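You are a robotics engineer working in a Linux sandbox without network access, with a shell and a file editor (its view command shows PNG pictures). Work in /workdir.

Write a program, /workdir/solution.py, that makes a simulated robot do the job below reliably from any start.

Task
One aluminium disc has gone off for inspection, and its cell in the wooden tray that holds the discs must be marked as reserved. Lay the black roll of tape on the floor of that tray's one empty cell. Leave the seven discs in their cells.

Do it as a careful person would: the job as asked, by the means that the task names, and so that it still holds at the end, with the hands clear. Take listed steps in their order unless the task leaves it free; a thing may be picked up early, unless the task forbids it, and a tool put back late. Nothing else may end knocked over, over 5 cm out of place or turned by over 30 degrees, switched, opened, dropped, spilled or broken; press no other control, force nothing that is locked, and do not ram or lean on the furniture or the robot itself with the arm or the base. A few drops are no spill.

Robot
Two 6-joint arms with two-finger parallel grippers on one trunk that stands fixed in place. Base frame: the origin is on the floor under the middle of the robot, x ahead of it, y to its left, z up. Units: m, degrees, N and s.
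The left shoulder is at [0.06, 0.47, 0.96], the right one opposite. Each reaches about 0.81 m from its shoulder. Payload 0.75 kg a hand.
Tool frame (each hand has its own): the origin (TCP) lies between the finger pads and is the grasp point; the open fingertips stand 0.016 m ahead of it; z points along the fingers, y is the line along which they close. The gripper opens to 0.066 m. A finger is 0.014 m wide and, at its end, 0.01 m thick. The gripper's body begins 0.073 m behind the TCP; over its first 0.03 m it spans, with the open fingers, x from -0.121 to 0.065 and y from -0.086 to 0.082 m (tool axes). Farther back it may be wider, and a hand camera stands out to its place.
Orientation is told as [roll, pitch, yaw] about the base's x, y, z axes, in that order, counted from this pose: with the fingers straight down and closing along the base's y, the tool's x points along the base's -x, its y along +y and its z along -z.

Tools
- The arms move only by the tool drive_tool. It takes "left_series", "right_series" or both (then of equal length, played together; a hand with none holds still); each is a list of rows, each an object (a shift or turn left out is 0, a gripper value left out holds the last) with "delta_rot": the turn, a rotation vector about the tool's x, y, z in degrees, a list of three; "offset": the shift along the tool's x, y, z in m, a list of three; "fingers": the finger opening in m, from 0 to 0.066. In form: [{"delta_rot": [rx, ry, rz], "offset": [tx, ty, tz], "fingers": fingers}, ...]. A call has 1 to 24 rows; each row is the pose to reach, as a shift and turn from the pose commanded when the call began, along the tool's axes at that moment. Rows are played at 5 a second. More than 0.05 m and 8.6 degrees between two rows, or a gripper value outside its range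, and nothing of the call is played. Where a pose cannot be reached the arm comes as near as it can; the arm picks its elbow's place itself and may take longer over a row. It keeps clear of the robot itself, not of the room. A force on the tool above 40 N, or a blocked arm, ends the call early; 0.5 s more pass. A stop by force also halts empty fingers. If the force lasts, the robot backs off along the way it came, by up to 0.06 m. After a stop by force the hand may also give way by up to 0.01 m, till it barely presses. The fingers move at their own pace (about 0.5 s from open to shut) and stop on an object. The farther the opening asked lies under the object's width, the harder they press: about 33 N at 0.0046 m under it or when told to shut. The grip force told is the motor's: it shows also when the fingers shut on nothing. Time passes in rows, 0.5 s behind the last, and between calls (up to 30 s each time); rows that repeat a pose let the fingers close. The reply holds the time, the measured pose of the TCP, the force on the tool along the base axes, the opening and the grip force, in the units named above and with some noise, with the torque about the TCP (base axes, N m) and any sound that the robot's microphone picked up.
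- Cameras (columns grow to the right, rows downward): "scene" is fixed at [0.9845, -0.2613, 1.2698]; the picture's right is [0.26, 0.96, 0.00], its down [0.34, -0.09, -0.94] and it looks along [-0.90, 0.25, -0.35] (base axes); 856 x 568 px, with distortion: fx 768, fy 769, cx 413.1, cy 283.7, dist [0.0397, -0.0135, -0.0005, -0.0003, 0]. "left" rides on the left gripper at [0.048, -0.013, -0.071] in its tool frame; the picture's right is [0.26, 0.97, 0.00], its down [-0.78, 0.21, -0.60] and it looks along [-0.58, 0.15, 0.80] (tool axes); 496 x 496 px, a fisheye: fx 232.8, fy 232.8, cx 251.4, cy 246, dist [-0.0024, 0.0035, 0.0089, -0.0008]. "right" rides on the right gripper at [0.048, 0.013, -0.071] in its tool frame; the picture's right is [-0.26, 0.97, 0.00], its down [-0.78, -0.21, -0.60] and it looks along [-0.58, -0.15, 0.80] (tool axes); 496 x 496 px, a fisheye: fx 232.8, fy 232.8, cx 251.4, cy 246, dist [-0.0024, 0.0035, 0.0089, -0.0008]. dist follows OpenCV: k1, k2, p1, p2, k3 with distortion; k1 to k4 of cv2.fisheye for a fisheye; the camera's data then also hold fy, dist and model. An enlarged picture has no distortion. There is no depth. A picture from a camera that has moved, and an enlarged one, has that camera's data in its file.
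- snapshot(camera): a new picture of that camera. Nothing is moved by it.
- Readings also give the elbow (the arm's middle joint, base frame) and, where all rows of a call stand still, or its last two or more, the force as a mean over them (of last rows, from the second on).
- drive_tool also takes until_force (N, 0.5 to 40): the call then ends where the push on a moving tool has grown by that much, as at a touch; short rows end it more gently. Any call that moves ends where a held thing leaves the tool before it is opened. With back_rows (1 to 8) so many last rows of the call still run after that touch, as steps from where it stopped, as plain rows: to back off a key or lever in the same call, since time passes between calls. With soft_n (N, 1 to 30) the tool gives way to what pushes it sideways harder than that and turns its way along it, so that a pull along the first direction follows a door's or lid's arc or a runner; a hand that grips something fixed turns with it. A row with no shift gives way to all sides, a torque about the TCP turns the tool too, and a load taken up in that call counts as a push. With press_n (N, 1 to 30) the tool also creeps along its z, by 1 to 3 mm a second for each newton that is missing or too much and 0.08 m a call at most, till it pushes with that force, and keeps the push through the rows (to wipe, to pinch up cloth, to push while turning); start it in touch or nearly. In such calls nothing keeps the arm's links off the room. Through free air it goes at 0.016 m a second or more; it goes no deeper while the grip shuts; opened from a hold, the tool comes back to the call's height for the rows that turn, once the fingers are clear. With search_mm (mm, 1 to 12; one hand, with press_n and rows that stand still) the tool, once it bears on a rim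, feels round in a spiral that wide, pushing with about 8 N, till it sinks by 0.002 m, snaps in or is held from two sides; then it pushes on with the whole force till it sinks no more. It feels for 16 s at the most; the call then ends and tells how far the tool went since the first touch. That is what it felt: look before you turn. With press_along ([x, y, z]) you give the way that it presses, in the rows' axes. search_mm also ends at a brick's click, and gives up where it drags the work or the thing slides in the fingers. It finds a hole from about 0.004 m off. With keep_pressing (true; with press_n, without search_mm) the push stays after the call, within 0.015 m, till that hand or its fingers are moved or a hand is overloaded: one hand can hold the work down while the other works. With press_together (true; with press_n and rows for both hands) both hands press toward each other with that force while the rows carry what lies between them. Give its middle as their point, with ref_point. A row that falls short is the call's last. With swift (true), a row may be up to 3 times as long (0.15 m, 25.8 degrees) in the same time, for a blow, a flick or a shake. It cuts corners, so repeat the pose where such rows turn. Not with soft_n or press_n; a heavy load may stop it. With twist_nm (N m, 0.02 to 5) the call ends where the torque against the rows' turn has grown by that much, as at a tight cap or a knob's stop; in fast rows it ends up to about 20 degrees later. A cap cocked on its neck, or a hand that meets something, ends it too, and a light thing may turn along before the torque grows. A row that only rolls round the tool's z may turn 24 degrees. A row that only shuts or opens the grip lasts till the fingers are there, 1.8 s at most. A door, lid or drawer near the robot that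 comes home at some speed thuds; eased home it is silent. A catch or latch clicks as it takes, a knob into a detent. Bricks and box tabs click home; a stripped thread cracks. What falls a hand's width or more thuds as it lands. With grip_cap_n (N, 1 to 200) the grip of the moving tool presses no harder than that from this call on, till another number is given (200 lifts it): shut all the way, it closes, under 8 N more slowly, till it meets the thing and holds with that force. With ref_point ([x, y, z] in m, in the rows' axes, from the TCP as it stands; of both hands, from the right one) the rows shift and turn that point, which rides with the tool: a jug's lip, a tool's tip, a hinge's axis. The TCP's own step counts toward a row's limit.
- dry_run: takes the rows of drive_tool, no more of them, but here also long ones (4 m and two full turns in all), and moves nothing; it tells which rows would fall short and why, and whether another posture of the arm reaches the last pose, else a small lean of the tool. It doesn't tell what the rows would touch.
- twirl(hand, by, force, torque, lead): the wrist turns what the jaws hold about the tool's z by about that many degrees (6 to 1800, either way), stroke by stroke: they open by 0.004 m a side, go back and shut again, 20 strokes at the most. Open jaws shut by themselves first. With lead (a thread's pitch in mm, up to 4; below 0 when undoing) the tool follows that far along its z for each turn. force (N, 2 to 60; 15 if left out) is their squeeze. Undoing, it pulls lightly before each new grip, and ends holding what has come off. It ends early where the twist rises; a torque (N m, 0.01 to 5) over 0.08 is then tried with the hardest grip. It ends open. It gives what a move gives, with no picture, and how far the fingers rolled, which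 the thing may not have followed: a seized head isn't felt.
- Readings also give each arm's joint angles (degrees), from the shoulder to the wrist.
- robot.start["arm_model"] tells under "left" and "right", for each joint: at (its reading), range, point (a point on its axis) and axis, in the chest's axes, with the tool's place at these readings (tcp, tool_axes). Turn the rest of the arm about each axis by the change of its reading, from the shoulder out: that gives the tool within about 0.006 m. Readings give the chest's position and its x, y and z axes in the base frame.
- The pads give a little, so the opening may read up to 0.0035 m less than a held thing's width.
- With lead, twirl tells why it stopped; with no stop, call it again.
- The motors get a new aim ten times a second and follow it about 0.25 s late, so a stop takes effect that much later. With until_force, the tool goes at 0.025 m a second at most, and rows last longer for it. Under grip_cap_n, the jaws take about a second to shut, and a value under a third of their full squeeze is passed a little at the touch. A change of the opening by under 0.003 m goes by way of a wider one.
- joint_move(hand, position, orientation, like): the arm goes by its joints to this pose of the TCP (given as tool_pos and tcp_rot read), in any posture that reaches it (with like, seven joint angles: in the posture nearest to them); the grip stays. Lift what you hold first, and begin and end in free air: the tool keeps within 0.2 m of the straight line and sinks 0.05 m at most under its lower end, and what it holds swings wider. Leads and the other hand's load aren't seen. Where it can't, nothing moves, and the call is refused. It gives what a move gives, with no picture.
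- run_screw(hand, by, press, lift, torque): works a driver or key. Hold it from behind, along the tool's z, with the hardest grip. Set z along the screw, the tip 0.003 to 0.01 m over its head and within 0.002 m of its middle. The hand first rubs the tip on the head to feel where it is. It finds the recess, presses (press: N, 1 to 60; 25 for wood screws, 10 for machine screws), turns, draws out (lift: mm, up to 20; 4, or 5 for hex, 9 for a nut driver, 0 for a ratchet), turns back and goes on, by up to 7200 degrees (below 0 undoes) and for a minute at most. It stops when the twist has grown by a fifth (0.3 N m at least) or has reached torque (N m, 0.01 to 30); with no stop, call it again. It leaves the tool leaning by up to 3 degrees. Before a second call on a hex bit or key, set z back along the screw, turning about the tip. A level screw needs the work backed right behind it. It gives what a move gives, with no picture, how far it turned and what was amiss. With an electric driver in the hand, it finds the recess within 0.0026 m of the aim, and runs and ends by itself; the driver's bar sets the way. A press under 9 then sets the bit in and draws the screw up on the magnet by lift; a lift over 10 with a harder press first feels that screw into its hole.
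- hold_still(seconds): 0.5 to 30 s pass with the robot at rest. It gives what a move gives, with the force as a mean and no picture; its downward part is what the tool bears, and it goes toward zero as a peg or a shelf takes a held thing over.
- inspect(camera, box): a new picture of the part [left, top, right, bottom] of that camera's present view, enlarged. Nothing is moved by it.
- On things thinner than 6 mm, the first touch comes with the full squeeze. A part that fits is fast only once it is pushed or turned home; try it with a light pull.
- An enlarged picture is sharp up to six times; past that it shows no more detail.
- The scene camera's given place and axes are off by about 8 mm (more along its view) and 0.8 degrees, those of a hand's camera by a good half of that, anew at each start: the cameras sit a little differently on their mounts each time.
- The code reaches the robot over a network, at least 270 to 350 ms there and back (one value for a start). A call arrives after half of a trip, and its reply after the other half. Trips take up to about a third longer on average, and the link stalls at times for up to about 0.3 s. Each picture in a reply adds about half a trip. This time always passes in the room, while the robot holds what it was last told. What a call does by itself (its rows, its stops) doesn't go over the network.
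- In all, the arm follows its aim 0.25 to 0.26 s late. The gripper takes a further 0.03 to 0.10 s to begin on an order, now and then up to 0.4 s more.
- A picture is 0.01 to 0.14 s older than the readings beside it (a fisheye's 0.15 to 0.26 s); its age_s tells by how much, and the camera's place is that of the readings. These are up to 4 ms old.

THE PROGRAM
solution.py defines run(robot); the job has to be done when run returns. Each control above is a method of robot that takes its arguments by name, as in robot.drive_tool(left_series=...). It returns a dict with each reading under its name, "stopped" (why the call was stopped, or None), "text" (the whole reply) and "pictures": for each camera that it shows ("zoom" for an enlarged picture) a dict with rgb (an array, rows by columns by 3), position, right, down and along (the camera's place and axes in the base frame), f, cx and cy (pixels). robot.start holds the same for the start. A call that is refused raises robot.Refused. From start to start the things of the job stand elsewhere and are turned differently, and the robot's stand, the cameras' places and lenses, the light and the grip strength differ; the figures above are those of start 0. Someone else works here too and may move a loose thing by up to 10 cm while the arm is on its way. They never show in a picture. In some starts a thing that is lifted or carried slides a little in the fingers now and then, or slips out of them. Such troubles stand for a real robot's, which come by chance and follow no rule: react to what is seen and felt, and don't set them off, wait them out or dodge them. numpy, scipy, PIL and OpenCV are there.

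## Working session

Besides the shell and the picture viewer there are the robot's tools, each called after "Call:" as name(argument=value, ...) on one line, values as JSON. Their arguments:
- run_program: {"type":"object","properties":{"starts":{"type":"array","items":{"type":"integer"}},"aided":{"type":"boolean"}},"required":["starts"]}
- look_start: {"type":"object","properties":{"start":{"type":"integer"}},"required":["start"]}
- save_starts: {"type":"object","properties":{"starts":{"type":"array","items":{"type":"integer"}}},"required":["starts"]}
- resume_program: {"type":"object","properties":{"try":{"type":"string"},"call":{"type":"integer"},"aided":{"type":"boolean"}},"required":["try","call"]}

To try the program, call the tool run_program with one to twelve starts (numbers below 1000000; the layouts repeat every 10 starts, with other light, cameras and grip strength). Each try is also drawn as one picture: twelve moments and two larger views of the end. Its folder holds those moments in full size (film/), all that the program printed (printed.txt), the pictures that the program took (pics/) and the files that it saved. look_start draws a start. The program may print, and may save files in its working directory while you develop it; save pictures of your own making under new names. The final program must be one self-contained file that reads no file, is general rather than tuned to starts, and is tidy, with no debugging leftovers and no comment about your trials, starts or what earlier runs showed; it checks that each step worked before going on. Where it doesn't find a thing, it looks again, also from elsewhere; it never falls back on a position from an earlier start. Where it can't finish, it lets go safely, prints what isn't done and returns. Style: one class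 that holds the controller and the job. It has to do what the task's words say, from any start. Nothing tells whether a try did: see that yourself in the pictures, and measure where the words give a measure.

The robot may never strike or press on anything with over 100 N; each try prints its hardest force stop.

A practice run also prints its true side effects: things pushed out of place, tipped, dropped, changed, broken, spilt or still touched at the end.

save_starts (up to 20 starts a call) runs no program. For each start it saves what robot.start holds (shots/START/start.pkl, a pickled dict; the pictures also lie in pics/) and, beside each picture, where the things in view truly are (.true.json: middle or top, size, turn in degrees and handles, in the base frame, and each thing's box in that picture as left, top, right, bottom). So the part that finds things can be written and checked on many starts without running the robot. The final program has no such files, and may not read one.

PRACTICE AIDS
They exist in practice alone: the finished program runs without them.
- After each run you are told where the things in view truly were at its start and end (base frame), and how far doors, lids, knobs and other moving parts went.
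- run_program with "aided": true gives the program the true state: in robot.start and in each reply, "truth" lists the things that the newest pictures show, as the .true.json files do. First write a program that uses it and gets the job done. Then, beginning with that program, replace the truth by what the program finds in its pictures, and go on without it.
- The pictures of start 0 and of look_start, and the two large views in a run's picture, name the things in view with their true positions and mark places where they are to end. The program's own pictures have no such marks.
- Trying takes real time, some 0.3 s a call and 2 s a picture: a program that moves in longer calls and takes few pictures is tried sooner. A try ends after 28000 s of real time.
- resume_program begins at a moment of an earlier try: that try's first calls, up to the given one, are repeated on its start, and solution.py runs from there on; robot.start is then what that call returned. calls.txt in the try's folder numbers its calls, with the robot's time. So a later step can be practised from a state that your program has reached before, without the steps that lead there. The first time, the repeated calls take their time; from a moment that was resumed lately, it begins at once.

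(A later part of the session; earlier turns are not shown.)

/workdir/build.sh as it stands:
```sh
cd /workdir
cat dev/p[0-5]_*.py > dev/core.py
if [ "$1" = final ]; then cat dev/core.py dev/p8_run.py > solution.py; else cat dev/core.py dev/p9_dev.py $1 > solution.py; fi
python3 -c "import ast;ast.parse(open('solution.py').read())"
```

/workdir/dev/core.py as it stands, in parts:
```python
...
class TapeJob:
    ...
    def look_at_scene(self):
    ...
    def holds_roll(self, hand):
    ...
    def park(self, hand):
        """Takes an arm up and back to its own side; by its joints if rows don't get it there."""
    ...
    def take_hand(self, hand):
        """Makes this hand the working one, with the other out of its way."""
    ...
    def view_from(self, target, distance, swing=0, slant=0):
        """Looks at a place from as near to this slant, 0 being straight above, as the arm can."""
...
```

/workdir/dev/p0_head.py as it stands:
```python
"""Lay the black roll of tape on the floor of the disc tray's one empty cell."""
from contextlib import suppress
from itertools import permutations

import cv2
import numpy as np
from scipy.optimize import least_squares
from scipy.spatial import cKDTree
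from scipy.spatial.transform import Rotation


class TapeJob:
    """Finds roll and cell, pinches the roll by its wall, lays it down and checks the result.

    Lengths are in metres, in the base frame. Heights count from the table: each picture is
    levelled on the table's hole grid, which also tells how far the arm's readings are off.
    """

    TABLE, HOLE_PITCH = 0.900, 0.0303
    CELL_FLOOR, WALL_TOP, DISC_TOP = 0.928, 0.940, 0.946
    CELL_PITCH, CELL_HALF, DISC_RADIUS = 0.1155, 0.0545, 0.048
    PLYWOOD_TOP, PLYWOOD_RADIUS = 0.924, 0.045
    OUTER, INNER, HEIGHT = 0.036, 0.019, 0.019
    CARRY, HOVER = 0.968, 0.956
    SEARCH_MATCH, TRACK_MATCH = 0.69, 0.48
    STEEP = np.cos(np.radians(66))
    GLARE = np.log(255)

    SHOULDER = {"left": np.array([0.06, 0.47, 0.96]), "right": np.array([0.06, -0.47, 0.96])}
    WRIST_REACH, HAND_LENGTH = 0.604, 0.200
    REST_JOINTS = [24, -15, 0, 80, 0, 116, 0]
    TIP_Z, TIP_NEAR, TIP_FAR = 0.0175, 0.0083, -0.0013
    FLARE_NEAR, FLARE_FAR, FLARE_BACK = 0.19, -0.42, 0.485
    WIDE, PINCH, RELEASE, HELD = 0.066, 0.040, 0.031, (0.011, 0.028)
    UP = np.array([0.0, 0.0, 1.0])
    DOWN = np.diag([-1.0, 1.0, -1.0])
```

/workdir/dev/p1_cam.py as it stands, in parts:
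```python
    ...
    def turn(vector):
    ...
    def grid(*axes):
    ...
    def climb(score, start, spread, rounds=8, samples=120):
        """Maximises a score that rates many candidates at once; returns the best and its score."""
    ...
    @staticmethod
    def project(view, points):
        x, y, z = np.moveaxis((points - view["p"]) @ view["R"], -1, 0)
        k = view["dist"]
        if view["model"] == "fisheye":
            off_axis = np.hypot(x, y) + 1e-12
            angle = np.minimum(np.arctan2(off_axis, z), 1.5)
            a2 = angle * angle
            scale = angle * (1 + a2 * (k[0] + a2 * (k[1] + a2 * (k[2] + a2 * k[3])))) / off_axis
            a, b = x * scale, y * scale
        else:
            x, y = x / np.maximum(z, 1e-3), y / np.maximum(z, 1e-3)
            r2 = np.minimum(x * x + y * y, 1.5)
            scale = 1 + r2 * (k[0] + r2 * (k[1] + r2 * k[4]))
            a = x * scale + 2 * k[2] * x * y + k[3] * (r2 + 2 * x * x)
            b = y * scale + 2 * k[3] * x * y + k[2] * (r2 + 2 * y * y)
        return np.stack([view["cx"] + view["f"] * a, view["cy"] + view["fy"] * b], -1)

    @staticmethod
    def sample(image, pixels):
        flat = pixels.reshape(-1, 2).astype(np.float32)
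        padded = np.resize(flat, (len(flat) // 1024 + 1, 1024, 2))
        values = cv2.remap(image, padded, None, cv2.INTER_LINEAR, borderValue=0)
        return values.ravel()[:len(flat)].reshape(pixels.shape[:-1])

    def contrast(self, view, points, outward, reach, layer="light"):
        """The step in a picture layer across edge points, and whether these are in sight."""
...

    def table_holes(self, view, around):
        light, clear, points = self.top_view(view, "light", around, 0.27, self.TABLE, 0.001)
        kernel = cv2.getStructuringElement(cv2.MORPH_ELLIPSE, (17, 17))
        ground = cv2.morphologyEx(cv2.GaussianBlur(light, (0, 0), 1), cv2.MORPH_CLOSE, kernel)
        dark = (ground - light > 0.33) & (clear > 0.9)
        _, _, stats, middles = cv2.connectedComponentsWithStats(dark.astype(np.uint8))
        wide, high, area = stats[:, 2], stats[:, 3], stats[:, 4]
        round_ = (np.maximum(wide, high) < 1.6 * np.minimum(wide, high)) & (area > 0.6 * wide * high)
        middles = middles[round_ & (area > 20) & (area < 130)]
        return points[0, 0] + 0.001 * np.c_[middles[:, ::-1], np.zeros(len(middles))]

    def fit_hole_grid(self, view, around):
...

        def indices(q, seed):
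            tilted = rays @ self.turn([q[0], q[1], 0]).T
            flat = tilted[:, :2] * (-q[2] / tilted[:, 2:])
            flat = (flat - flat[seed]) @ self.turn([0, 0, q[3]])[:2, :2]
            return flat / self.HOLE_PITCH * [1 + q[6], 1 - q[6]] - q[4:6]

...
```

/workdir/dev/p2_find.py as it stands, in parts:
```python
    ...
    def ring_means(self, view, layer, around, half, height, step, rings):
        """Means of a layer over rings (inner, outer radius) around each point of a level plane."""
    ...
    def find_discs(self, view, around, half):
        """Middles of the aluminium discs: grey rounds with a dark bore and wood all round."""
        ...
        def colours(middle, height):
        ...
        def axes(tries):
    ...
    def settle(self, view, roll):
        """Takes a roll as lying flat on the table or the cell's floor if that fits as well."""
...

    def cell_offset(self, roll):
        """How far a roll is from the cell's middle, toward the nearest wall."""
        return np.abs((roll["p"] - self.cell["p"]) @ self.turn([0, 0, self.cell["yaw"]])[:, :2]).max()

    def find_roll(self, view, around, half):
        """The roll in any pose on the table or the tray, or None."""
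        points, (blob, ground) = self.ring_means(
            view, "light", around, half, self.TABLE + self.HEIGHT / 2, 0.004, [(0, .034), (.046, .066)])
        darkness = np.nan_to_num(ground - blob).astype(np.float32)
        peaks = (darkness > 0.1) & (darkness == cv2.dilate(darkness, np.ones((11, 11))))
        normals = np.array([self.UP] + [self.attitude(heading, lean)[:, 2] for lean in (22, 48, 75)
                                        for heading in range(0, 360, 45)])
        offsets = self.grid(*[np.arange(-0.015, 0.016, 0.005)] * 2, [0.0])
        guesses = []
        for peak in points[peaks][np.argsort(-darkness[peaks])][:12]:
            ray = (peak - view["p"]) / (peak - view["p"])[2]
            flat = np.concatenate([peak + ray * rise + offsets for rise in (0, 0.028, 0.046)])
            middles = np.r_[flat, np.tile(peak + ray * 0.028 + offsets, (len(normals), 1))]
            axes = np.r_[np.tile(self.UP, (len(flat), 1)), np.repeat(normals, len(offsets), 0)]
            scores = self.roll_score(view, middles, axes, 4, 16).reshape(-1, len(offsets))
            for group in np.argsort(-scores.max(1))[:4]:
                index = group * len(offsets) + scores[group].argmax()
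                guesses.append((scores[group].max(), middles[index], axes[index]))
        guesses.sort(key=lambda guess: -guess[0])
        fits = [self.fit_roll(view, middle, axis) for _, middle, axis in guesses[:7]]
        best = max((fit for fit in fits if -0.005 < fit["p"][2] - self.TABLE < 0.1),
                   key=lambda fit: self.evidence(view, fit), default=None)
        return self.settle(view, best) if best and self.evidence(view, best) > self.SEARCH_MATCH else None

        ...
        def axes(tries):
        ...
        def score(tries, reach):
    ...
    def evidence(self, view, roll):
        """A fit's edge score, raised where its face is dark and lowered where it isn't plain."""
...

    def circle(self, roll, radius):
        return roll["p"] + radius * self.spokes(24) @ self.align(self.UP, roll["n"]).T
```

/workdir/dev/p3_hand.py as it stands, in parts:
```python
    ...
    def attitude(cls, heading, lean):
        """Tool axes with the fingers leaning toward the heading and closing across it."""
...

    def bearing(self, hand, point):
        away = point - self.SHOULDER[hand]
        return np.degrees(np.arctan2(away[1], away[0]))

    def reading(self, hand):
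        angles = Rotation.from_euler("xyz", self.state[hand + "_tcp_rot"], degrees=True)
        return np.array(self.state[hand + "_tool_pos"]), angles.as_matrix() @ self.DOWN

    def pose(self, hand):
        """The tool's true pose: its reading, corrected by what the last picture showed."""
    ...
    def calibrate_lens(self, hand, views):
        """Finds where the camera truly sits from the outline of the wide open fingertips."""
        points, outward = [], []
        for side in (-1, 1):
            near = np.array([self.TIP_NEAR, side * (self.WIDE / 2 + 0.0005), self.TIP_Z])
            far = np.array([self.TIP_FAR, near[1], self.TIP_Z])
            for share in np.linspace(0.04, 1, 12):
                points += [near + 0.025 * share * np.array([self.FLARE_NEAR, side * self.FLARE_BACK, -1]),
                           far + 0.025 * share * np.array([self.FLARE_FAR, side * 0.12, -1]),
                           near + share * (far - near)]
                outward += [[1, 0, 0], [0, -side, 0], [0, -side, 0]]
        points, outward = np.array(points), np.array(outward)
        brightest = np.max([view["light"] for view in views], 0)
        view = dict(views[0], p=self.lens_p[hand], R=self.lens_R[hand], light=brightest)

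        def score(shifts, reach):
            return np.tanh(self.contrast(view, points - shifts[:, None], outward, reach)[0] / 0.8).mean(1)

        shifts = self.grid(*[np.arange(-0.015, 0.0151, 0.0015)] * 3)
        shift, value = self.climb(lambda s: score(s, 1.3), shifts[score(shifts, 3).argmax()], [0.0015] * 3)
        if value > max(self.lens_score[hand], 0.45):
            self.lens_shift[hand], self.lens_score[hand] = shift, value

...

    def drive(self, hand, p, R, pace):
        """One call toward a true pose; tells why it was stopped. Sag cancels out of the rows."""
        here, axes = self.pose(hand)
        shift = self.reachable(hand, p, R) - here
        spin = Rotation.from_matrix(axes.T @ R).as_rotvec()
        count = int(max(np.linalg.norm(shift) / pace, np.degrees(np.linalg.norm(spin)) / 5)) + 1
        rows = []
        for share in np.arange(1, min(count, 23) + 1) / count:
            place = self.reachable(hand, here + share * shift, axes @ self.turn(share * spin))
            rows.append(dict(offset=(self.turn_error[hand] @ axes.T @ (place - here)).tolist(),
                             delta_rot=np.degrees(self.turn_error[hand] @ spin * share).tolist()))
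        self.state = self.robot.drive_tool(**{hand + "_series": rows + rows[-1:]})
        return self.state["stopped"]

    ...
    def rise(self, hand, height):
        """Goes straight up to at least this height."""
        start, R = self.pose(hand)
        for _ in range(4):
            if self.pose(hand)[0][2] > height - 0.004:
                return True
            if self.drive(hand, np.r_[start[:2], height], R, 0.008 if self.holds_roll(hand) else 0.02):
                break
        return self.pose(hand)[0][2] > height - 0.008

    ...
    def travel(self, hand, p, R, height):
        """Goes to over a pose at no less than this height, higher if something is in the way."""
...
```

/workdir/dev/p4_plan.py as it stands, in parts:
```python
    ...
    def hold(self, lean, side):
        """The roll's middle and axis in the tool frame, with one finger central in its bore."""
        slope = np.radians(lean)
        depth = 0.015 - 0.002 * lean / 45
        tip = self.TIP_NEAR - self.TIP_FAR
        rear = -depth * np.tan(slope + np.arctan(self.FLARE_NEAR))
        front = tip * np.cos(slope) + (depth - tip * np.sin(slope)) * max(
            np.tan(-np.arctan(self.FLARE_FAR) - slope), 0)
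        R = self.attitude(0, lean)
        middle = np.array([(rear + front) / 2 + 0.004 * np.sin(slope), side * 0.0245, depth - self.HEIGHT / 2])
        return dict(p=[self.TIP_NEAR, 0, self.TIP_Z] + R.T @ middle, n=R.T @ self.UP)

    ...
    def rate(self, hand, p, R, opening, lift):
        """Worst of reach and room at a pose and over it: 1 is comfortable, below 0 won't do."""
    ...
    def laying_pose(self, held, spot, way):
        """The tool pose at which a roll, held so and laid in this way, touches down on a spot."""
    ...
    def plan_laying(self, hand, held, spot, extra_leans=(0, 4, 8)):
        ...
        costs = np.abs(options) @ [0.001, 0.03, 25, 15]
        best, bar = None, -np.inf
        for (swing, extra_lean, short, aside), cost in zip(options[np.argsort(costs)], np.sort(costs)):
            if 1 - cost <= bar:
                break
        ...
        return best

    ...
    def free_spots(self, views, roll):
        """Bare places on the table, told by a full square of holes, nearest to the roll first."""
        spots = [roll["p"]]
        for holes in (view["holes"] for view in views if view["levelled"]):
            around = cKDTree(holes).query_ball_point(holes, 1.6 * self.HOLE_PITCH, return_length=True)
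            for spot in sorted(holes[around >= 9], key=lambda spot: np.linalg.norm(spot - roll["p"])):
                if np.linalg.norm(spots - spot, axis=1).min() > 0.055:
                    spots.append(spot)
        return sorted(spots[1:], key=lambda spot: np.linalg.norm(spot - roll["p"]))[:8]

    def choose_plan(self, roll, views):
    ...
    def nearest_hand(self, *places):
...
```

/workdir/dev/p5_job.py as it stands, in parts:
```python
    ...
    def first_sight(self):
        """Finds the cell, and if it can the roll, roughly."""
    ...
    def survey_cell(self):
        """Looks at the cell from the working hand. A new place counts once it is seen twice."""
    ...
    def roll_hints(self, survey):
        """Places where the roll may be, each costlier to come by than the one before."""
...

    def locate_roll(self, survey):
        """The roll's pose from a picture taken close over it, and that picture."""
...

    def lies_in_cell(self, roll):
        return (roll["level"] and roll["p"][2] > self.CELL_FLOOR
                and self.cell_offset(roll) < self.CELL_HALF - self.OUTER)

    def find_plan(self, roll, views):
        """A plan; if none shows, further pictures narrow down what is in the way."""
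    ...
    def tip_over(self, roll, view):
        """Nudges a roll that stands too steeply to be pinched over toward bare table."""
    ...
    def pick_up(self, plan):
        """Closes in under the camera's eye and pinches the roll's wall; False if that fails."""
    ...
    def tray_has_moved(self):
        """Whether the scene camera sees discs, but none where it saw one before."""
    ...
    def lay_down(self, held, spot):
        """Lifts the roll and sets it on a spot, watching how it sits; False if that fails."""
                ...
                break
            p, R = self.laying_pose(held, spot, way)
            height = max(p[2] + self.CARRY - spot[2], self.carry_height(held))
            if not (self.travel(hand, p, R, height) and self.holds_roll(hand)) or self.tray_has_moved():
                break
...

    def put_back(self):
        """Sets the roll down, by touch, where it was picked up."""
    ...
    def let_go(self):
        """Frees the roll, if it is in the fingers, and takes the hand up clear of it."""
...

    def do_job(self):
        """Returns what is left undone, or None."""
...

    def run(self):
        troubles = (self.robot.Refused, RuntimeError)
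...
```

View /workdir/m1.png

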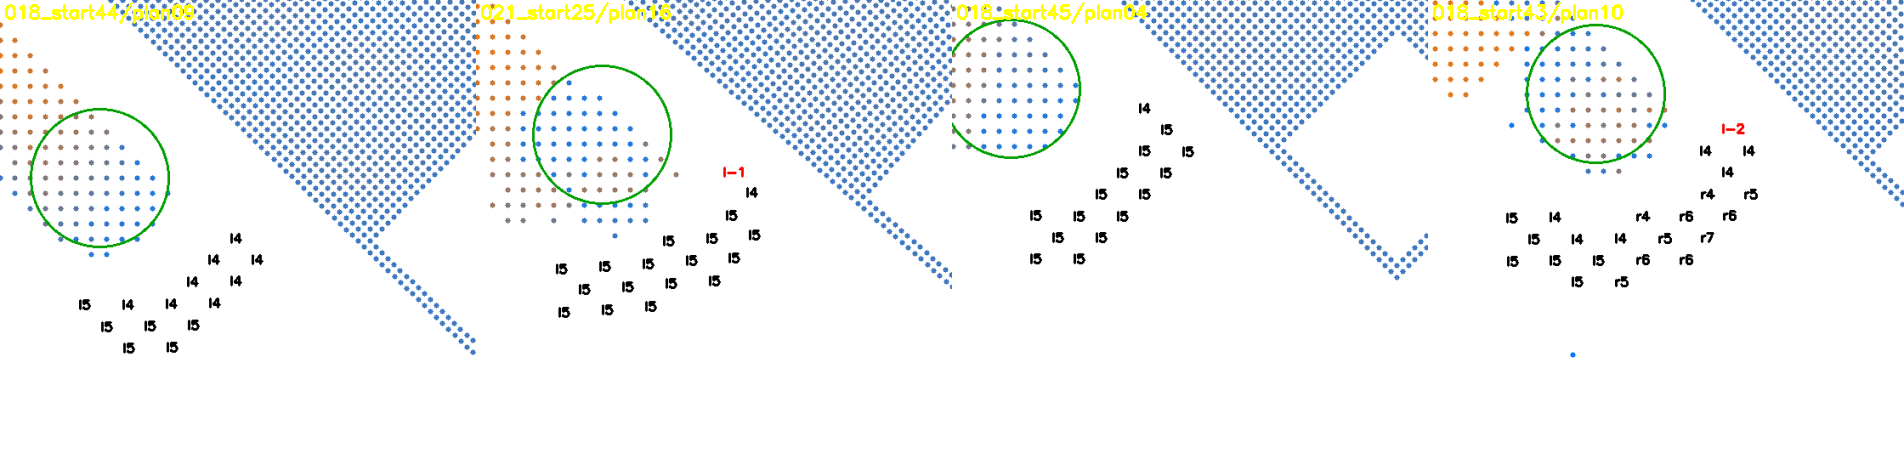

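```bash
cd /workdir; python3 - <<'EOF'
f='dev/p5_job.py'; s=open(f).read()
a=s.index('    def locate_roll'); b=s.index('    def lies_in_cell')
s=s[:a]+'''    def close_look(self, place):
        """Looks for the roll near a place, from above and then aslant, and centres on it."""
        for swing, slant in ((0, 0), (45, 35), (-45, 35)):
            for _ in range(2):
                view = self.view_from(place, 0.2, swing, slant)
                roll = self.find_roll(view, place, 0.22)
                if roll is None:
                    break
                if np.linalg.norm(roll["p"] - place) < 0.05:
                    return roll, view
                place = roll["p"]
        return None, None

    def locate_roll(self, survey):
        """The roll's pose from a picture taken close to it, and that picture."""
        for place in self.roll_hints(survey):
            if np.linalg.norm(place - self.SHOULDER[self.hand]) > 0.76:
                self.take_hand(self.nearest_hand(place))
            roll, view = self.close_look(place)
            if roll:
                self.last_seen = roll["p"]
                return roll, view
        return None, None

'''+s[b:]
a=s.index('    def do_job'); b=s.index('    def run(')
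s=s[:a]+'''    def attempt(self, roll, views):
        """Lays the roll, or else brings it or the arms into a state that allows that."""
        plan = self.find_plan(roll, views)
        if plan and plan["hand"] == self.hand:
            self.grasps_tried.append(plan["kind"])
            laid = self.pick_up(plan) and self.lay_down(plan["held"], plan["spot"])
            if not laid and self.holds_roll(self.hand):
                self.put_back()
            self.let_go()
        elif plan is None and roll["n"][2] < self.LEANING:
            self.tip_over(roll, views[-1])
            self.let_go()
        else:
            self.take_hand(plan["hand"] if plan else self.nearest_hand(roll["p"]))

    def do_job(self):
        """Looks and acts until the roll is seen in the cell; returns why not, or None."""
        self.first_sight()
        if self.cell is None:
            return "the tray's empty cell was not found"
        places = [self.cell["p"]] + ([] if self.last_seen is None else [self.last_seen])
        self.take_hand(self.nearest_hand(*places))
        for attempts_left in range(self.ATTEMPTS, -1, -1):
            survey = self.survey_cell()
            scene = self.look_at_scene()
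            self.scene_discs = self.find_discs(scene, self.cell["p"], 0.3)
            roll, view = self.locate_roll(survey)
            if roll is None:
                return "the roll was not found"
            if self.lies_in_cell(roll):
                return None
            if attempts_left:
                self.attempt(roll, [scene, survey, view])
        return "no attempt succeeded"

    def run(self):
        """Does the job; whatever comes of it, ends with the roll set down and the hand away."""
        troubles = (self.robot.Refused, RuntimeError)
        try:
            failure = self.do_job()
        except troubles as trouble:
            failure = str(trouble)
        with suppress(*troubles):
            if self.hand and self.holds_roll(self.hand):
                self.put_back()
                self.let_go()
            if self.hand:
                self.park(self.hand)
        if failure:
            print(f"Not done: the roll of tape is not laid in the empty cell ({failure}).")
        else:
            print("Done: the roll of tape lies on the floor of the empty cell.")
'''
open(f,'w').write(s)
f='dev/p0_head.py'; s=open(f).read()
s=s.replace('''    STEEP = np.cos(np.radians(66))
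''','''    LEANING, STEEP = np.cos(np.radians([25, 66]))
    ATTEMPTS = 10
''')
open(f,'w').write(s)
EOF
sh build.sh final; awk 'length>100{print FILENAME": "FNR": "length": "$0}' dev/p[0-5]_*.py; python3 -m pyflakes solution.py 2>&1 | head; wc solution.py
```

```text
dev/p1_cam.py: 102: 101:         round_ = (np.maximum(wide, high) < 1.6 * np.minimum(wide, high)) & (area > 0.6 * wide * high)
dev/p1_cam.py: 137: 104:             if spread > 0.6 and np.hypot(*q[:2]) < 0.2 and (best is None or used.sum() > best["count"]):
dev/p2_find.py: 67: 103:             grey = np.mean([np.nanmedian(colours(disc, self.DISC_TOP)[0]) for disc in (first, second)])
dev/p2_find.py: 139: 102:                 if base == self.TABLE or self.cell_offset(flat) < self.CELL_HALF - self.OUTER + 0.003:
dev/p2_find.py: 145: 102:         return np.abs((roll["p"] - self.cell["p"]) @ self.turn([0, 0, self.cell["yaw"]])[:, :2]).max()
dev/p2_find.py: 150: 104:             view, "light", around, half, self.TABLE + self.HEIGHT / 2, 0.004, [(0, .034), (.046, .066)])
dev/p2_find.py: 170: 106:         return self.settle(view, best) if best and self.evidence(view, best) > self.SEARCH_MATCH else None
dev/p2_find.py: 186: 106:         slides = before + self.grid(np.arange(-0.016, 0.017, 0.004), [0], np.arange(-0.008, 0.021, 0.004),
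dev/p3_hand.py: 47: 106:                 points += [near + 0.025 * share * np.array([self.FLARE_NEAR, side * self.FLARE_BACK, -1]),
dev/p3_hand.py: 56: 106:             return np.tanh(self.contrast(view, points - shifts[:, None], outward, reach)[0] / 0.8).mean(1)
dev/p3_hand.py: 59: 107:         shift, value = self.climb(lambda s: score(s, 1.3), shifts[score(shifts, 3).argmax()], [0.0015] * 3)
dev/p3_hand.py: 93: 104:                 swing = (self.grid_direction - holes["direction"] + np.pi / 4) % (np.pi / 2) - np.pi / 4
dev/p3_hand.py: 133: 101:         wrist = p - self.UP * self.lift_error[hand] - self.HAND_LENGTH * R @ self.turn_error[hand][2]
dev/p3_hand.py: 149: 103:             if self.drive(hand, np.r_[start[:2], height], R, 0.008 if self.holds_roll(hand) else 0.02):
dev/p3_hand.py: 171: 108:             if self.drive(hand, goal, axes, pace) or np.linalg.norm((goal - self.pose(hand)[0])[:2]) > 0.02:
dev/p4_plan.py: 73: 111:         middle = np.array([(rear + front) / 2 + 0.004 * np.sin(slope), side * 0.0245, depth - self.HEIGHT / 2])
dev/p4_plan.py: 92: 111:         middle = spot + way["shift"] + self.UP * (self.HEIGHT / 2 * np.cos(slant) + self.OUTER * np.sin(slant))
dev/p4_plan.py: 102: 103:         for (swing, extra_lean, short, aside), cost in zip(options[np.argsort(costs)], np.sort(costs)):
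dev/p4_plan.py: 108: 108:             rating = self.rate(hand, *self.laying_pose(held, spot, way), self.RELEASE, self.HOVER - spot[2])
dev/p4_plan.py: 145: 102:             around = cKDTree(holes).query_ball_point(holes, 1.6 * self.HOLE_PITCH, return_length=True)
dev/p4_plan.py: 146: 102:             for spot in sorted(holes[around >= 9], key=lambda spot: np.linalg.norm(spot - roll["p"])):
dev/p4_plan.py: 152: 101:         """Straight to the cell if that is comfortable, else first to a better place on the table."""
dev/p4_plan.py: 163: 110:         return min(self.SHOULDER, key=lambda hand: np.linalg.norm(places - self.SHOULDER[hand], axis=1).max())
dev/p5_job.py: 183: 104:             if not (self.travel(hand, p, R, height) and self.holds_roll(hand)) or self.tray_has_moved():
dev/p5_job.py: 188: 107:             if held and np.linalg.norm(held["p"] - before["p"]) < 0.005 and held["n"] @ before["n"] > 0.99:
python3.13: No module named pyflakes
 1086  6530 57399 solution.py
```

```bash
cd /workdir; python3 - <<'EOF'
def edit(f, pairs):
    s=open(f).read()
    for a,b in pairs:
        assert s.count(a)==1,(f,a,s.count(a))
        s=s.replace(a,b)
    open(f,'w').write(s)
edit('dev/p1_cam.py',[
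('''        round_ = (np.maximum(wide, high) < 1.6 * np.minimum(wide, high)) & (area > 0.6 * wide * high)
        middles = middles[round_ & (area > 20) & (area < 130)]
''','''        compact = np.maximum(wide, high) < 1.6 * np.minimum(wide, high)
        middles = middles[compact & (area > 0.6 * wide * high) & (area > 20) & (area < 130)]
'''),
('''            if spread > 0.6 and np.hypot(*q[:2]) < 0.2 and (best is None or used.sum() > best["count"]):
''','''            plausible = spread > 0.6 and np.hypot(*q[:2]) < 0.2
            if plausible and (best is None or used.sum() > best["count"]):
'''),
('''    def table_holes(self, view, around):
''','''    def table_holes(self, view, around):
        """Small dark rounds on the table's plane."""
'''),
('''    def project(view, points):
''','''    def project(view, points):
        """The pixels at which a camera sees these points."""
'''),
('''    def sample(image, pixels):
''','''    def sample(image, pixels):
        """An image's values at these pixels; 0 outside it."""
'''),
('''        def indices(q, seed):
''','''        def indices(q, seed):
            """The holes in grid steps; q is tilt (2), height, direction, offset (2), stretch."""
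'''),
])
edit('dev/p2_find.py',[
('''            grey = np.mean([np.nanmedian(colours(disc, self.DISC_TOP)[0]) for disc in (first, second)])
''','''            grey = np.mean([np.nanmedian(colours(disc, self.DISC_TOP)[0])
                            for disc in (first, second)])
'''),
('''                if base == self.TABLE or self.cell_offset(flat) < self.CELL_HALF - self.OUTER + 0.003:
''','''                if base == self.TABLE or self.wall_gap(flat) > -0.003:
'''),
('''    def cell_offset(self, roll):
        """How far a roll is from the cell's middle, toward the nearest wall."""
        return np.abs((roll["p"] - self.cell["p"]) @ self.turn([0, 0, self.cell["yaw"]])[:, :2]).max()
''','''    def wall_gap(self, roll):
        """How far a level roll stays inside the cell's nearest wall."""
        offset = (roll["p"] - self.cell["p"]) @ self.turn([0, 0, self.cell["yaw"]])
        return self.CELL_HALF - self.OUTER - np.abs(offset[:2]).max()
'''),
('''        points, (blob, ground) = self.ring_means(
            view, "light", around, half, self.TABLE + self.HEIGHT / 2, 0.004, [(0, .034), (.046, .066)])
''','''        plane = (around, half, self.TABLE + self.HEIGHT / 2, 0.004)
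        points, (blob, ground) = self.ring_means(view, "light", *plane, [(0, .034), (.046, .066)])
'''),
('''        return self.settle(view, best) if best and self.evidence(view, best) > self.SEARCH_MATCH else None
''','''        if best and self.evidence(view, best) > self.SEARCH_MATCH:
            return self.settle(view, best)
        return None
'''),
('''        slides = before + self.grid(np.arange(-0.016, 0.017, 0.004), [0], np.arange(-0.008, 0.021, 0.004),
                                    np.radians(np.arange(-40, 41, 8)), [0])
''','''        slides = before + self.grid(np.arange(-0.016, 0.017, 0.004), [0],
                                    np.arange(-0.008, 0.021, 0.004),
                                    np.radians(np.arange(-40, 41, 8)), [0])
'''),
('''    def circle(self, roll, radius):
''','''    def circle(self, roll, radius):
        """Points round a roll's axis, in its middle plane."""
'''),
])
edit('dev/p3_hand.py',[
('''            for share in np.linspace(0.04, 1, 12):
                points += [near + 0.025 * share * np.array([self.FLARE_NEAR, side * self.FLARE_BACK, -1]),
                           far + 0.025 * share * np.array([self.FLARE_FAR, side * 0.12, -1]),
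                           near + share * (far - near)]
''','''            near_edge = 0.025 * np.array([self.FLARE_NEAR, side * self.FLARE_BACK, -1])
            far_edge = 0.025 * np.array([self.FLARE_FAR, side * 0.12, -1])
            for share in np.linspace(0.04, 1, 12):
                points += [near + share * near_edge, far + share * far_edge,
                           near + share * (far - near)]
'''),
('''            return np.tanh(self.contrast(view, points - shifts[:, None], outward, reach)[0] / 0.8).mean(1)
''','''            step, _ = self.contrast(view, points - shifts[:, None], outward, reach)
            return np.tanh(step / 0.8).mean(1)
'''),
('''        shift, value = self.climb(lambda s: score(s, 1.3), shifts[score(shifts, 3).argmax()], [0.0015] * 3)
''','''        rough = shifts[score(shifts, 3).argmax()]
        shift, value = self.climb(lambda tries: score(tries, 1.3), rough, [0.0015] * 3)
'''),
('''                swing = (self.grid_direction - holes["direction"] + np.pi / 4) % (np.pi / 2) - np.pi / 4
''','''                swing = np.angle(np.exp(4j * (self.grid_direction - holes["direction"]))) / 4
'''),
('''        wrist = p - self.UP * self.lift_error[hand] - self.HAND_LENGTH * R @ self.turn_error[hand][2]
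''','''        along = R @ self.turn_error[hand][2]
        wrist = p - self.UP * self.lift_error[hand] - self.HAND_LENGTH * along
'''),
('''        start, R = self.pose(hand)
        for _ in range(4):
''','''        start, R = self.pose(hand)
        pace = 0.008 if self.holds_roll(hand) else 0.02
        for _ in range(4):
'''),
('''R, 0.008 if self.holds_roll(hand) else 0.02):''','''R, pace):'''),
('''            if self.drive(hand, goal, axes, pace) or np.linalg.norm((goal - self.pose(hand)[0])[:2]) > 0.02:
''','''            stopped = self.drive(hand, goal, axes, pace)
            if stopped or np.linalg.norm((goal - self.pose(hand)[0])[:2]) > 0.02:
'''),
('''    def bearing(self, hand, point):
''','''    def bearing(self, hand, point):
        """The heading from the hand's shoulder to a point."""
'''),
('''    def reading(self, hand):
''','''    def reading(self, hand):
        """The tool's place and axes as the robot reads them."""
'''),
])
edit('dev/p4_plan.py',[
('''        R = self.attitude(0, lean)
        middle = np.array([(rear + front) / 2 + 0.004 * np.sin(slope), side * 0.0245, depth - self.HEIGHT / 2])
''','''        ahead = (rear + front) / 2 + 0.004 * np.sin(slope)
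        middle = np.array([ahead, side * 0.0245, depth - self.HEIGHT / 2])
        R = self.attitude(0, lean)
'''),
('''        middle = spot + way["shift"] + self.UP * (self.HEIGHT / 2 * np.cos(slant) + self.OUTER * np.sin(slant))
''','''        height = self.HEIGHT / 2 * np.cos(slant) + self.OUTER * np.sin(slant)
        middle = spot + way["shift"] + self.UP * height
'''),
('''        best, bar = None, -np.inf
        for (swing, extra_lean, short, aside), cost in zip(options[np.argsort(costs)], np.sort(costs)):
''','''        best, bar, order = None, -np.inf, np.argsort(costs)
        for (swing, extra_lean, short, aside), cost in zip(options[order], costs[order]):
'''),
('''            rating = self.rate(hand, *self.laying_pose(held, spot, way), self.RELEASE, self.HOVER - spot[2])
''','''            p, R = self.laying_pose(held, spot, way)
            rating = self.rate(hand, p, R, self.RELEASE, self.HOVER - spot[2])
'''),
('''        spots = [roll["p"]]
        for holes in (view["holes"] for view in views if view["levelled"]):
            around = cKDTree(holes).query_ball_point(holes, 1.6 * self.HOLE_PITCH, return_length=True)
            for spot in sorted(holes[around >= 9], key=lambda spot: np.linalg.norm(spot - roll["p"])):
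                if np.linalg.norm(spots - spot, axis=1).min() > 0.055:
                    spots.append(spot)
        return sorted(spots[1:], key=lambda spot: np.linalg.norm(spot - roll["p"]))[:8]
''','''        def distance(spot):
            return np.linalg.norm(spot - roll["p"])

        spots = [roll["p"]]
        for holes in (view["holes"] for view in views if view["levelled"]):
            near = np.linalg.norm(holes[:, None] - holes, axis=2) < 1.6 * self.HOLE_PITCH
            for spot in sorted(holes[near.sum(1) >= 9], key=distance):
                if np.linalg.norm(spots - spot, axis=1).min() > 0.055:
                    spots.append(spot)
        return sorted(spots[1:], key=distance)[:8]
'''),
('''"""Straight to the cell if that is comfortable, else first to a better place on the table."""''','''"""Straight to the cell if that is comfortable, else first to a better spot on the table."""'''),
('''        return min(self.SHOULDER, key=lambda hand: np.linalg.norm(places - self.SHOULDER[hand], axis=1).max())
''','''        """The hand that has the least far to reach for all of these places."""
        return min(self.SHOULDER,
                   key=lambda hand: np.linalg.norm(places - self.SHOULDER[hand], axis=1).max())
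'''),
])
edit('dev/p5_job.py',[
('''        return (roll["level"] and roll["p"][2] > self.CELL_FLOOR
                and self.cell_offset(roll) < self.CELL_HALF - self.OUTER)
''','''        return roll["level"] and roll["p"][2] > self.CELL_FLOOR and self.wall_gap(roll) > 0
'''),
('''            if not (self.travel(hand, p, R, height) and self.holds_roll(hand)) or self.tray_has_moved():
''','''            arrived = self.travel(hand, p, R, height) and self.holds_roll(hand)
            if not arrived or self.tray_has_moved():
'''),
('''            if held and np.linalg.norm(held["p"] - before["p"]) < 0.005 and held["n"] @ before["n"] > 0.99:
''','''            if (held and np.linalg.norm(held["p"] - before["p"]) < 0.005
                    and held["n"] @ before["n"] > 0.99):
'''),
])
open('dev/p0_head.py','w').write('''"""Lay the black roll of tape on the floor of the disc tray's one empty cell."""
from contextlib import suppress
from itertools import permutations

import cv2
import numpy as np
from scipy.optimize import least_squares
from scipy.spatial import cKDTree
from scipy.spatial.transform import Rotation


class TapeJob:
    """Finds roll and cell, pinches the roll by its wall, lays it down and checks the result.

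    Lengths are in metres, in the base frame. Each picture is levelled on the table's hole grid,
    which also tells how far the arm's readings are off. A roll is its middle "p" and axis "n";
    a pose is a place p and a matrix R of axes.
    """

    # The things: heights and sizes.
    TABLE, HOLE_PITCH = 0.900, 0.0303
    CELL_FLOOR, WALL_TOP, DISC_TOP, PLYWOOD_TOP = 0.928, 0.940, 0.946, 0.924
    CELL_PITCH, CELL_HALF, DISC_RADIUS, PLYWOOD_RADIUS = 0.1155, 0.0545, 0.048, 0.045
    OUTER, INNER, HEIGHT = 0.036, 0.019, 0.019  # the roll's radii and height

    # The arms, and the fingers: their tips in the tool frame and how they widen behind these.
    SHOULDER = {"left": np.array([0.06, 0.47, 0.96]), "right": np.array([0.06, -0.47, 0.96])}
    WRIST_REACH, HAND_LENGTH = 0.604, 0.200
    REST_JOINTS = [24, -15, 0, 80, 0, 116, 0]
    TIP_Z, TIP_NEAR, TIP_FAR = 0.0175, 0.0083, -0.0013
    FLARE_NEAR, FLARE_FAR, FLARE_BACK = 0.19, -0.42, 0.485

    # The job's settings.
    CARRY, HOVER = 0.968, 0.956  # heights of the roll's underside on its way
    WIDE, PINCH, RELEASE, HELD = 0.066, 0.040, 0.031, (0.011, 0.028)  # finger openings
    SEARCH_MATCH, TRACK_MATCH = 0.69, 0.48  # least scores to find the roll and to follow it
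    GLARE = np.log(255)  # light at which a picture has lost its colour
    LEANING, STEEP = np.cos(np.radians([25, 66]))  # upward part of a tilted roll's axis
    ATTEMPTS = 10

    UP = np.array([0.0, 0.0, 1.0])
    DOWN = np.diag([-1.0, 1.0, -1.0])  # tool axes with the fingers straight down
''')
EOF
sh build.sh final; awk 'length>100{print FILENAME": "FNR": "length": "$0}' solution.py; grep -n cell_offset dev/*.py; python3 - <<'EOF'
import ast,re
s=open('/workdir/solution.py').read(); t=ast.parse(s)
cls=[n for n in t.body if isinstance(n,ast.ClassDef)][0]
names={n.name for n in cls.body if isinstance(n,ast.FunctionDef)}|{x.id for n in cls.body if isinstance(n,ast.Assign) for x in ast.walk(n.targets[0]) if isinstance(x,ast.Name)}
used=set(re.findall(r'(?:self|cls)\.(\w+)',s))
attrs={x.attr for x in ast.walk(cls) if isinstance(x,ast.Attribute) and isinstance(x.ctx,ast.Store)}
print('unused',names-used,'undefined',used-names-attrs, len(s.splitlines()))
EOF
sed -n '/the job$/,$p' solution.py
```

```text
unused {'__init__', 'run'} undefined set() 1118
    # ------------------------------------------------------------------ the job

    def __init__(self, robot):
        self.robot, self.state = robot, robot.start
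        self.lens_p, self.lens_R = {}, {}
        for hand in self.SHOULDER:
            view, (p, R) = self.make_view(robot.start["pictures"][hand]), self.reading(hand)
            self.lens_p[hand], self.lens_R[hand] = R.T @ (view["p"] - p), R.T @ view["R"]
        self.lens_shift = {hand: np.zeros(3) for hand in self.SHOULDER}
        self.lens_score = {hand: 0.0 for hand in self.SHOULDER}
        self.open_views = {hand: [] for hand in self.SHOULDER}
        self.turn_error = {hand: np.eye(3) for hand in self.SHOULDER}
        self.lift_error = {hand: 0.0 for hand in self.SHOULDER}
        self.grid_direction, self.scene_pose = None, {}
        self.hand = self.cell = self.obstacles = self.last_seen = self.scene_discs = None
        self.grasp_pose, self.grasps_tried = None, []

    def first_sight(self):
        """Finds the cell, and if it can the roll, roughly."""
        scene = self.look_at_scene()
        self.cell = self.find_cell(scene, [0.55, 0], 0.7)
        holes = self.fit_hole_grid(scene, self.cell["p"] if self.cell else [0.5, 0])
        if holes and holes["count"] >= 20:
            self.grid_direction = holes["direction"]
            self.scene_pose = dict(R=holes["tilt"] @ scene["R"],
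                                   p=np.r_[scene["p"][:2], self.TABLE + holes["height"]])
            scene.update(self.scene_pose)
            self.cell = self.find_cell(scene, [0.55, 0], 0.7)
        if self.cell is None:
            cells = (self.find_cell(view, place, 0.4) for view, place in self.sweep())
            self.cell = next(filter(None, cells), None)
        if self.cell:
            roll = self.find_roll(scene, self.cell["p"], 0.4)
            self.last_seen = roll["p"] if roll else None

    def survey_cell(self):
        """Looks at the cell from the working hand. A new place counts once it is seen twice."""
        rival = None
        for swing in (0, 25, -25, 0):
            view = self.view_from((rival or self.cell)["p"], 0.24, swing)
            cell = self.find_cell(view, self.cell["p"], 0.4)
            if cell and any(np.linalg.norm(cell["p"] - known["p"]) < 0.04
                            for known in (self.cell, rival) if known):
                self.cell = cell
                break
            rival = cell or rival
        return view

    def roll_hints(self, survey):
        """Places where the roll may be, each costlier to come by than the one before."""
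        roll = self.find_roll(survey, self.cell["p"], 0.3)
        if roll:
            yield roll["p"]
        if self.last_seen is not None:
            yield self.last_seen
        roll = self.find_roll(self.look_at_scene(), self.cell["p"], 0.45)
        if roll:
            yield roll["p"]
        yield self.cell["p"]
        for view, place in self.sweep():
            roll = self.find_roll(view, place, 0.35)
            if roll:
                yield roll["p"]

    def close_look(self, place):
        """Looks for the roll near a place, from above and then aslant, and centres on it."""
        for swing, slant in ((0, 0), (45, 35), (-45, 35)):
            for _ in range(2):
                view = self.view_from(place, 0.2, swing, slant)
                roll = self.find_roll(view, place, 0.22)
                if roll is None:
                    break
                if np.linalg.norm(roll["p"] - place) < 0.05:
                    return roll, view
                place = roll["p"]
        return None, None

    def locate_roll(self, survey):
        """The roll's pose from a picture taken close to it, and that picture."""
        for place in self.roll_hints(survey):
            if np.linalg.norm(place - self.SHOULDER[self.hand]) > 0.76:
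                self.take_hand(self.nearest_hand(place))
            roll, view = self.close_look(place)
            if roll:
                self.last_seen = roll["p"]
                return roll, view
        return None, None

    def lies_in_cell(self, roll):
        return roll["level"] and roll["p"][2] > self.CELL_FLOOR and self.wall_gap(roll) > 0

    def find_plan(self, roll, views):
        """A plan; if none shows, further pictures narrow down what is in the way."""
        self.map_obstacles(views, roll["p"])
        if roll["n"][2] < self.STEEP:
            return None
        plan = self.choose_plan(roll, views)
        for swing in (45, -45):
            if plan is None:
                views = views + [self.view_from(roll["p"], 0.24, swing)]
                self.map_obstacles(views, roll["p"])
                plan = self.choose_plan(roll, views)
        return plan

    def tip_over(self, roll, view):
        """Nudges a roll that stands too steeply to be pinched over toward bare table."""
        hand, holes = self.hand, view.get("holes", np.zeros((0, 3)))
        top = max(self.circle(roll, self.OUTER), key=lambda point: point[2])
        axis = roll["n"] * [1, 1, 0] / np.hypot(*roll["n"][:2])

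        def bareness(way):
            landing = roll["p"] + 0.05 * way
            return ((np.linalg.norm(holes - landing, axis=1) < 0.065).sum()
                    - np.linalg.norm(landing - self.cell["p"]))

        way = max((axis, -axis), key=bareness)
        tips = top - 0.010 * self.UP + way * np.array([[-0.04], [0.02]])
        for lean in range(0, 55, 5):
            R = self.attitude(self.bearing(hand, top), lean)
            start, end = tips - R @ [0, 0, self.TIP_Z]
            if min(self.rate(hand, p, R, 0, 0.04) for p in (start, end)) > 0.5:
                self.set_fingers(hand, 0)
                if (self.travel(hand, start, R, start[2] + 0.04)
                        and self.lower(hand, start, R, self.UP) < 0.005):
                    self.glide(hand, end, R, end[2])
                return

    def pick_up(self, plan):
        """Closes in under the camera's eye and pinches the roll's wall; False if that fails."""
        hand, roll = self.hand, plan["roll"]
        self.set_fingers(hand, self.PINCH)
        p, R = self.tool_for(plan["held"], roll["p"], roll["n"], plan["heading"])
        hover = p + roll["n"] * 0.06
        if not self.travel(hand, hover, R, max(hover[2], self.DISC_TOP + 0.06)):
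            return False
        for above, axis in ((0.06, self.UP), (0.03, roll["n"])):
            if self.lower(hand, p + roll["n"] * above, R, axis) > 0.02:
                return False
            view = dict(self.look(hand), glossy=True)
            seen = self.fit_roll(view, roll["p"], roll["n"], roll["level"])
            if seen["score"] < self.TRACK_MATCH or np.linalg.norm(seen["p"] - roll["p"]) > 0.012:
                return False
            roll = seen
            p, R = self.tool_for(plan["held"], roll["p"], roll["n"], plan["heading"])
        if self.lower(hand, p, R, roll["n"]) > 0.006:
            return False
        self.grasp_pose = self.pose(hand)
        self.set_fingers(hand, 0)
        return self.holds_roll(hand)

    def see_hold(self, held):
        """How the roll sits in the fingers now; None if it is gone or has slid too far."""
        if not self.holds_roll(self.hand):
            return None
        seen = self.fit_hold(self.tool_view(self.look(self.hand), self.hand), held)
        return seen if seen["score"] > self.TRACK_MATCH else None

    def carry_height(self, held):
        """The tool's height at which the roll, held so, passes over walls and discs."""
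        R = self.pose(self.hand)[1]
        lowest = (self.circle(held, self.OUTER) - held["n"] * self.HEIGHT / 2) @ R[2]
        return self.CARRY - lowest.min()

    def tray_has_moved(self):
        """Whether the scene camera sees discs, but none where it saw one before."""
        discs = self.find_discs(self.look_at_scene(), self.cell["p"], 0.3)
        shifts = np.linalg.norm(discs[:, None] - self.scene_discs, axis=2)
        return shifts.size > 0 and shifts.min() > 0.01

    def lay_down(self, held, spot):
        """Lifts the roll and sets it on a spot, watching how it sits; False if that fails."""
        hand = self.hand
        self.rise(hand, max(self.carry_height(held), self.pose(hand)[0][2] + 0.02))
        held = self.see_hold(held)
        for _ in range(4):
            way = held and self.plan_laying(hand, held, spot, (0, -4, 4, -8, 8, -14, 14, -22, 22))
            if not way:
                break
            p, R = self.laying_pose(held, spot, way)
            height = max(p[2] + self.CARRY - spot[2], self.carry_height(held))
            arrived = self.travel(hand, p, R, height) and self.holds_roll(hand)
            if not arrived or self.tray_has_moved():
                break
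            self.last_seen = spot
            self.lower(hand, p + self.UP * (self.HOVER - spot[2]), R, self.UP)
            before, held = held, self.see_hold(held)
            if (held and np.linalg.norm(held["p"] - before["p"]) < 0.005
                    and held["n"] @ before["n"] > 0.99):
                return self.lower(hand, p - 0.002 * self.UP, R, self.UP) < 0.009
        return False

    def put_back(self):
        """Sets the roll down, by touch, where it was picked up."""
        hand, (p, R) = self.hand, self.grasp_pose
        if np.linalg.norm((self.pose(hand)[0] - p)[:2]) > 0.02:
            self.travel(hand, p, R, self.CARRY + 0.07)
        here = self.pose(hand)[0]
        self.last_seen = np.r_[here[:2], self.TABLE]
        self.lower(hand, np.r_[here[:2], p[2]], R, self.UP)

    def let_go(self):
        """Frees the roll, if it is in the fingers, and takes the hand up clear of it."""
        hand = self.hand
        if self.opening(hand) < self.RELEASE:
            self.set_fingers(hand, max(self.RELEASE, self.opening(hand) + 0.011))
        self.rise(hand, max(self.pose(hand)[0][2] + 0.03, self.DISC_TOP + 0.05))
        self.set_fingers(hand, self.WIDE)

    def attempt(self, roll, views):
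        """Lays the roll, or else brings it or the arms into a state that allows that."""
        plan = self.find_plan(roll, views)
        if plan and plan["hand"] == self.hand:
            self.grasps_tried.append(plan["kind"])
            laid = self.pick_up(plan) and self.lay_down(plan["held"], plan["spot"])
            if not laid and self.holds_roll(self.hand):
                self.put_back()
            self.let_go()
        elif plan is None and roll["n"][2] < self.LEANING:
            self.tip_over(roll, views[-1])
            self.let_go()
        else:
            self.take_hand(plan["hand"] if plan else self.nearest_hand(roll["p"]))

    def do_job(self):
        """Looks and acts until the roll is seen in the cell; returns why not, or None."""
        self.first_sight()
        if self.cell is None:
            return "the tray's empty cell was not found"
        places = [self.cell["p"]] + ([] if self.last_seen is None else [self.last_seen])
        self.take_hand(self.nearest_hand(*places))
        for attempts_left in range(self.ATTEMPTS, -1, -1):
            survey = self.survey_cell()
            scene = self.look_at_scene()
            self.scene_discs = self.find_discs(scene, self.cell["p"], 0.3)
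            roll, view = self.locate_roll(survey)
            if roll is None:
                return "the roll was not found"
            if self.lies_in_cell(roll):
                return None
            if attempts_left:
                self.attempt(roll, [scene, survey, view])
        return "no attempt succeeded"

    def run(self):
        """Does the job; whatever comes of it, ends with the roll set down and the hand away."""
        troubles = (self.robot.Refused, RuntimeError)
        try:
            failure = self.do_job()
        except troubles as trouble:
            failure = str(trouble)
        with suppress(*troubles):
            if self.hand and self.holds_roll(self.hand):
                self.put_back()
                self.let_go()
            if self.hand:
                self.park(self.hand)
        if failure:
            print(f"Not done: the roll of tape is not laid in the empty cell ({failure}).")
        else:
            print("Done: the roll of tape lies on the floor of the empty cell.")


def run(robot):
    TapeJob(robot).run()
```

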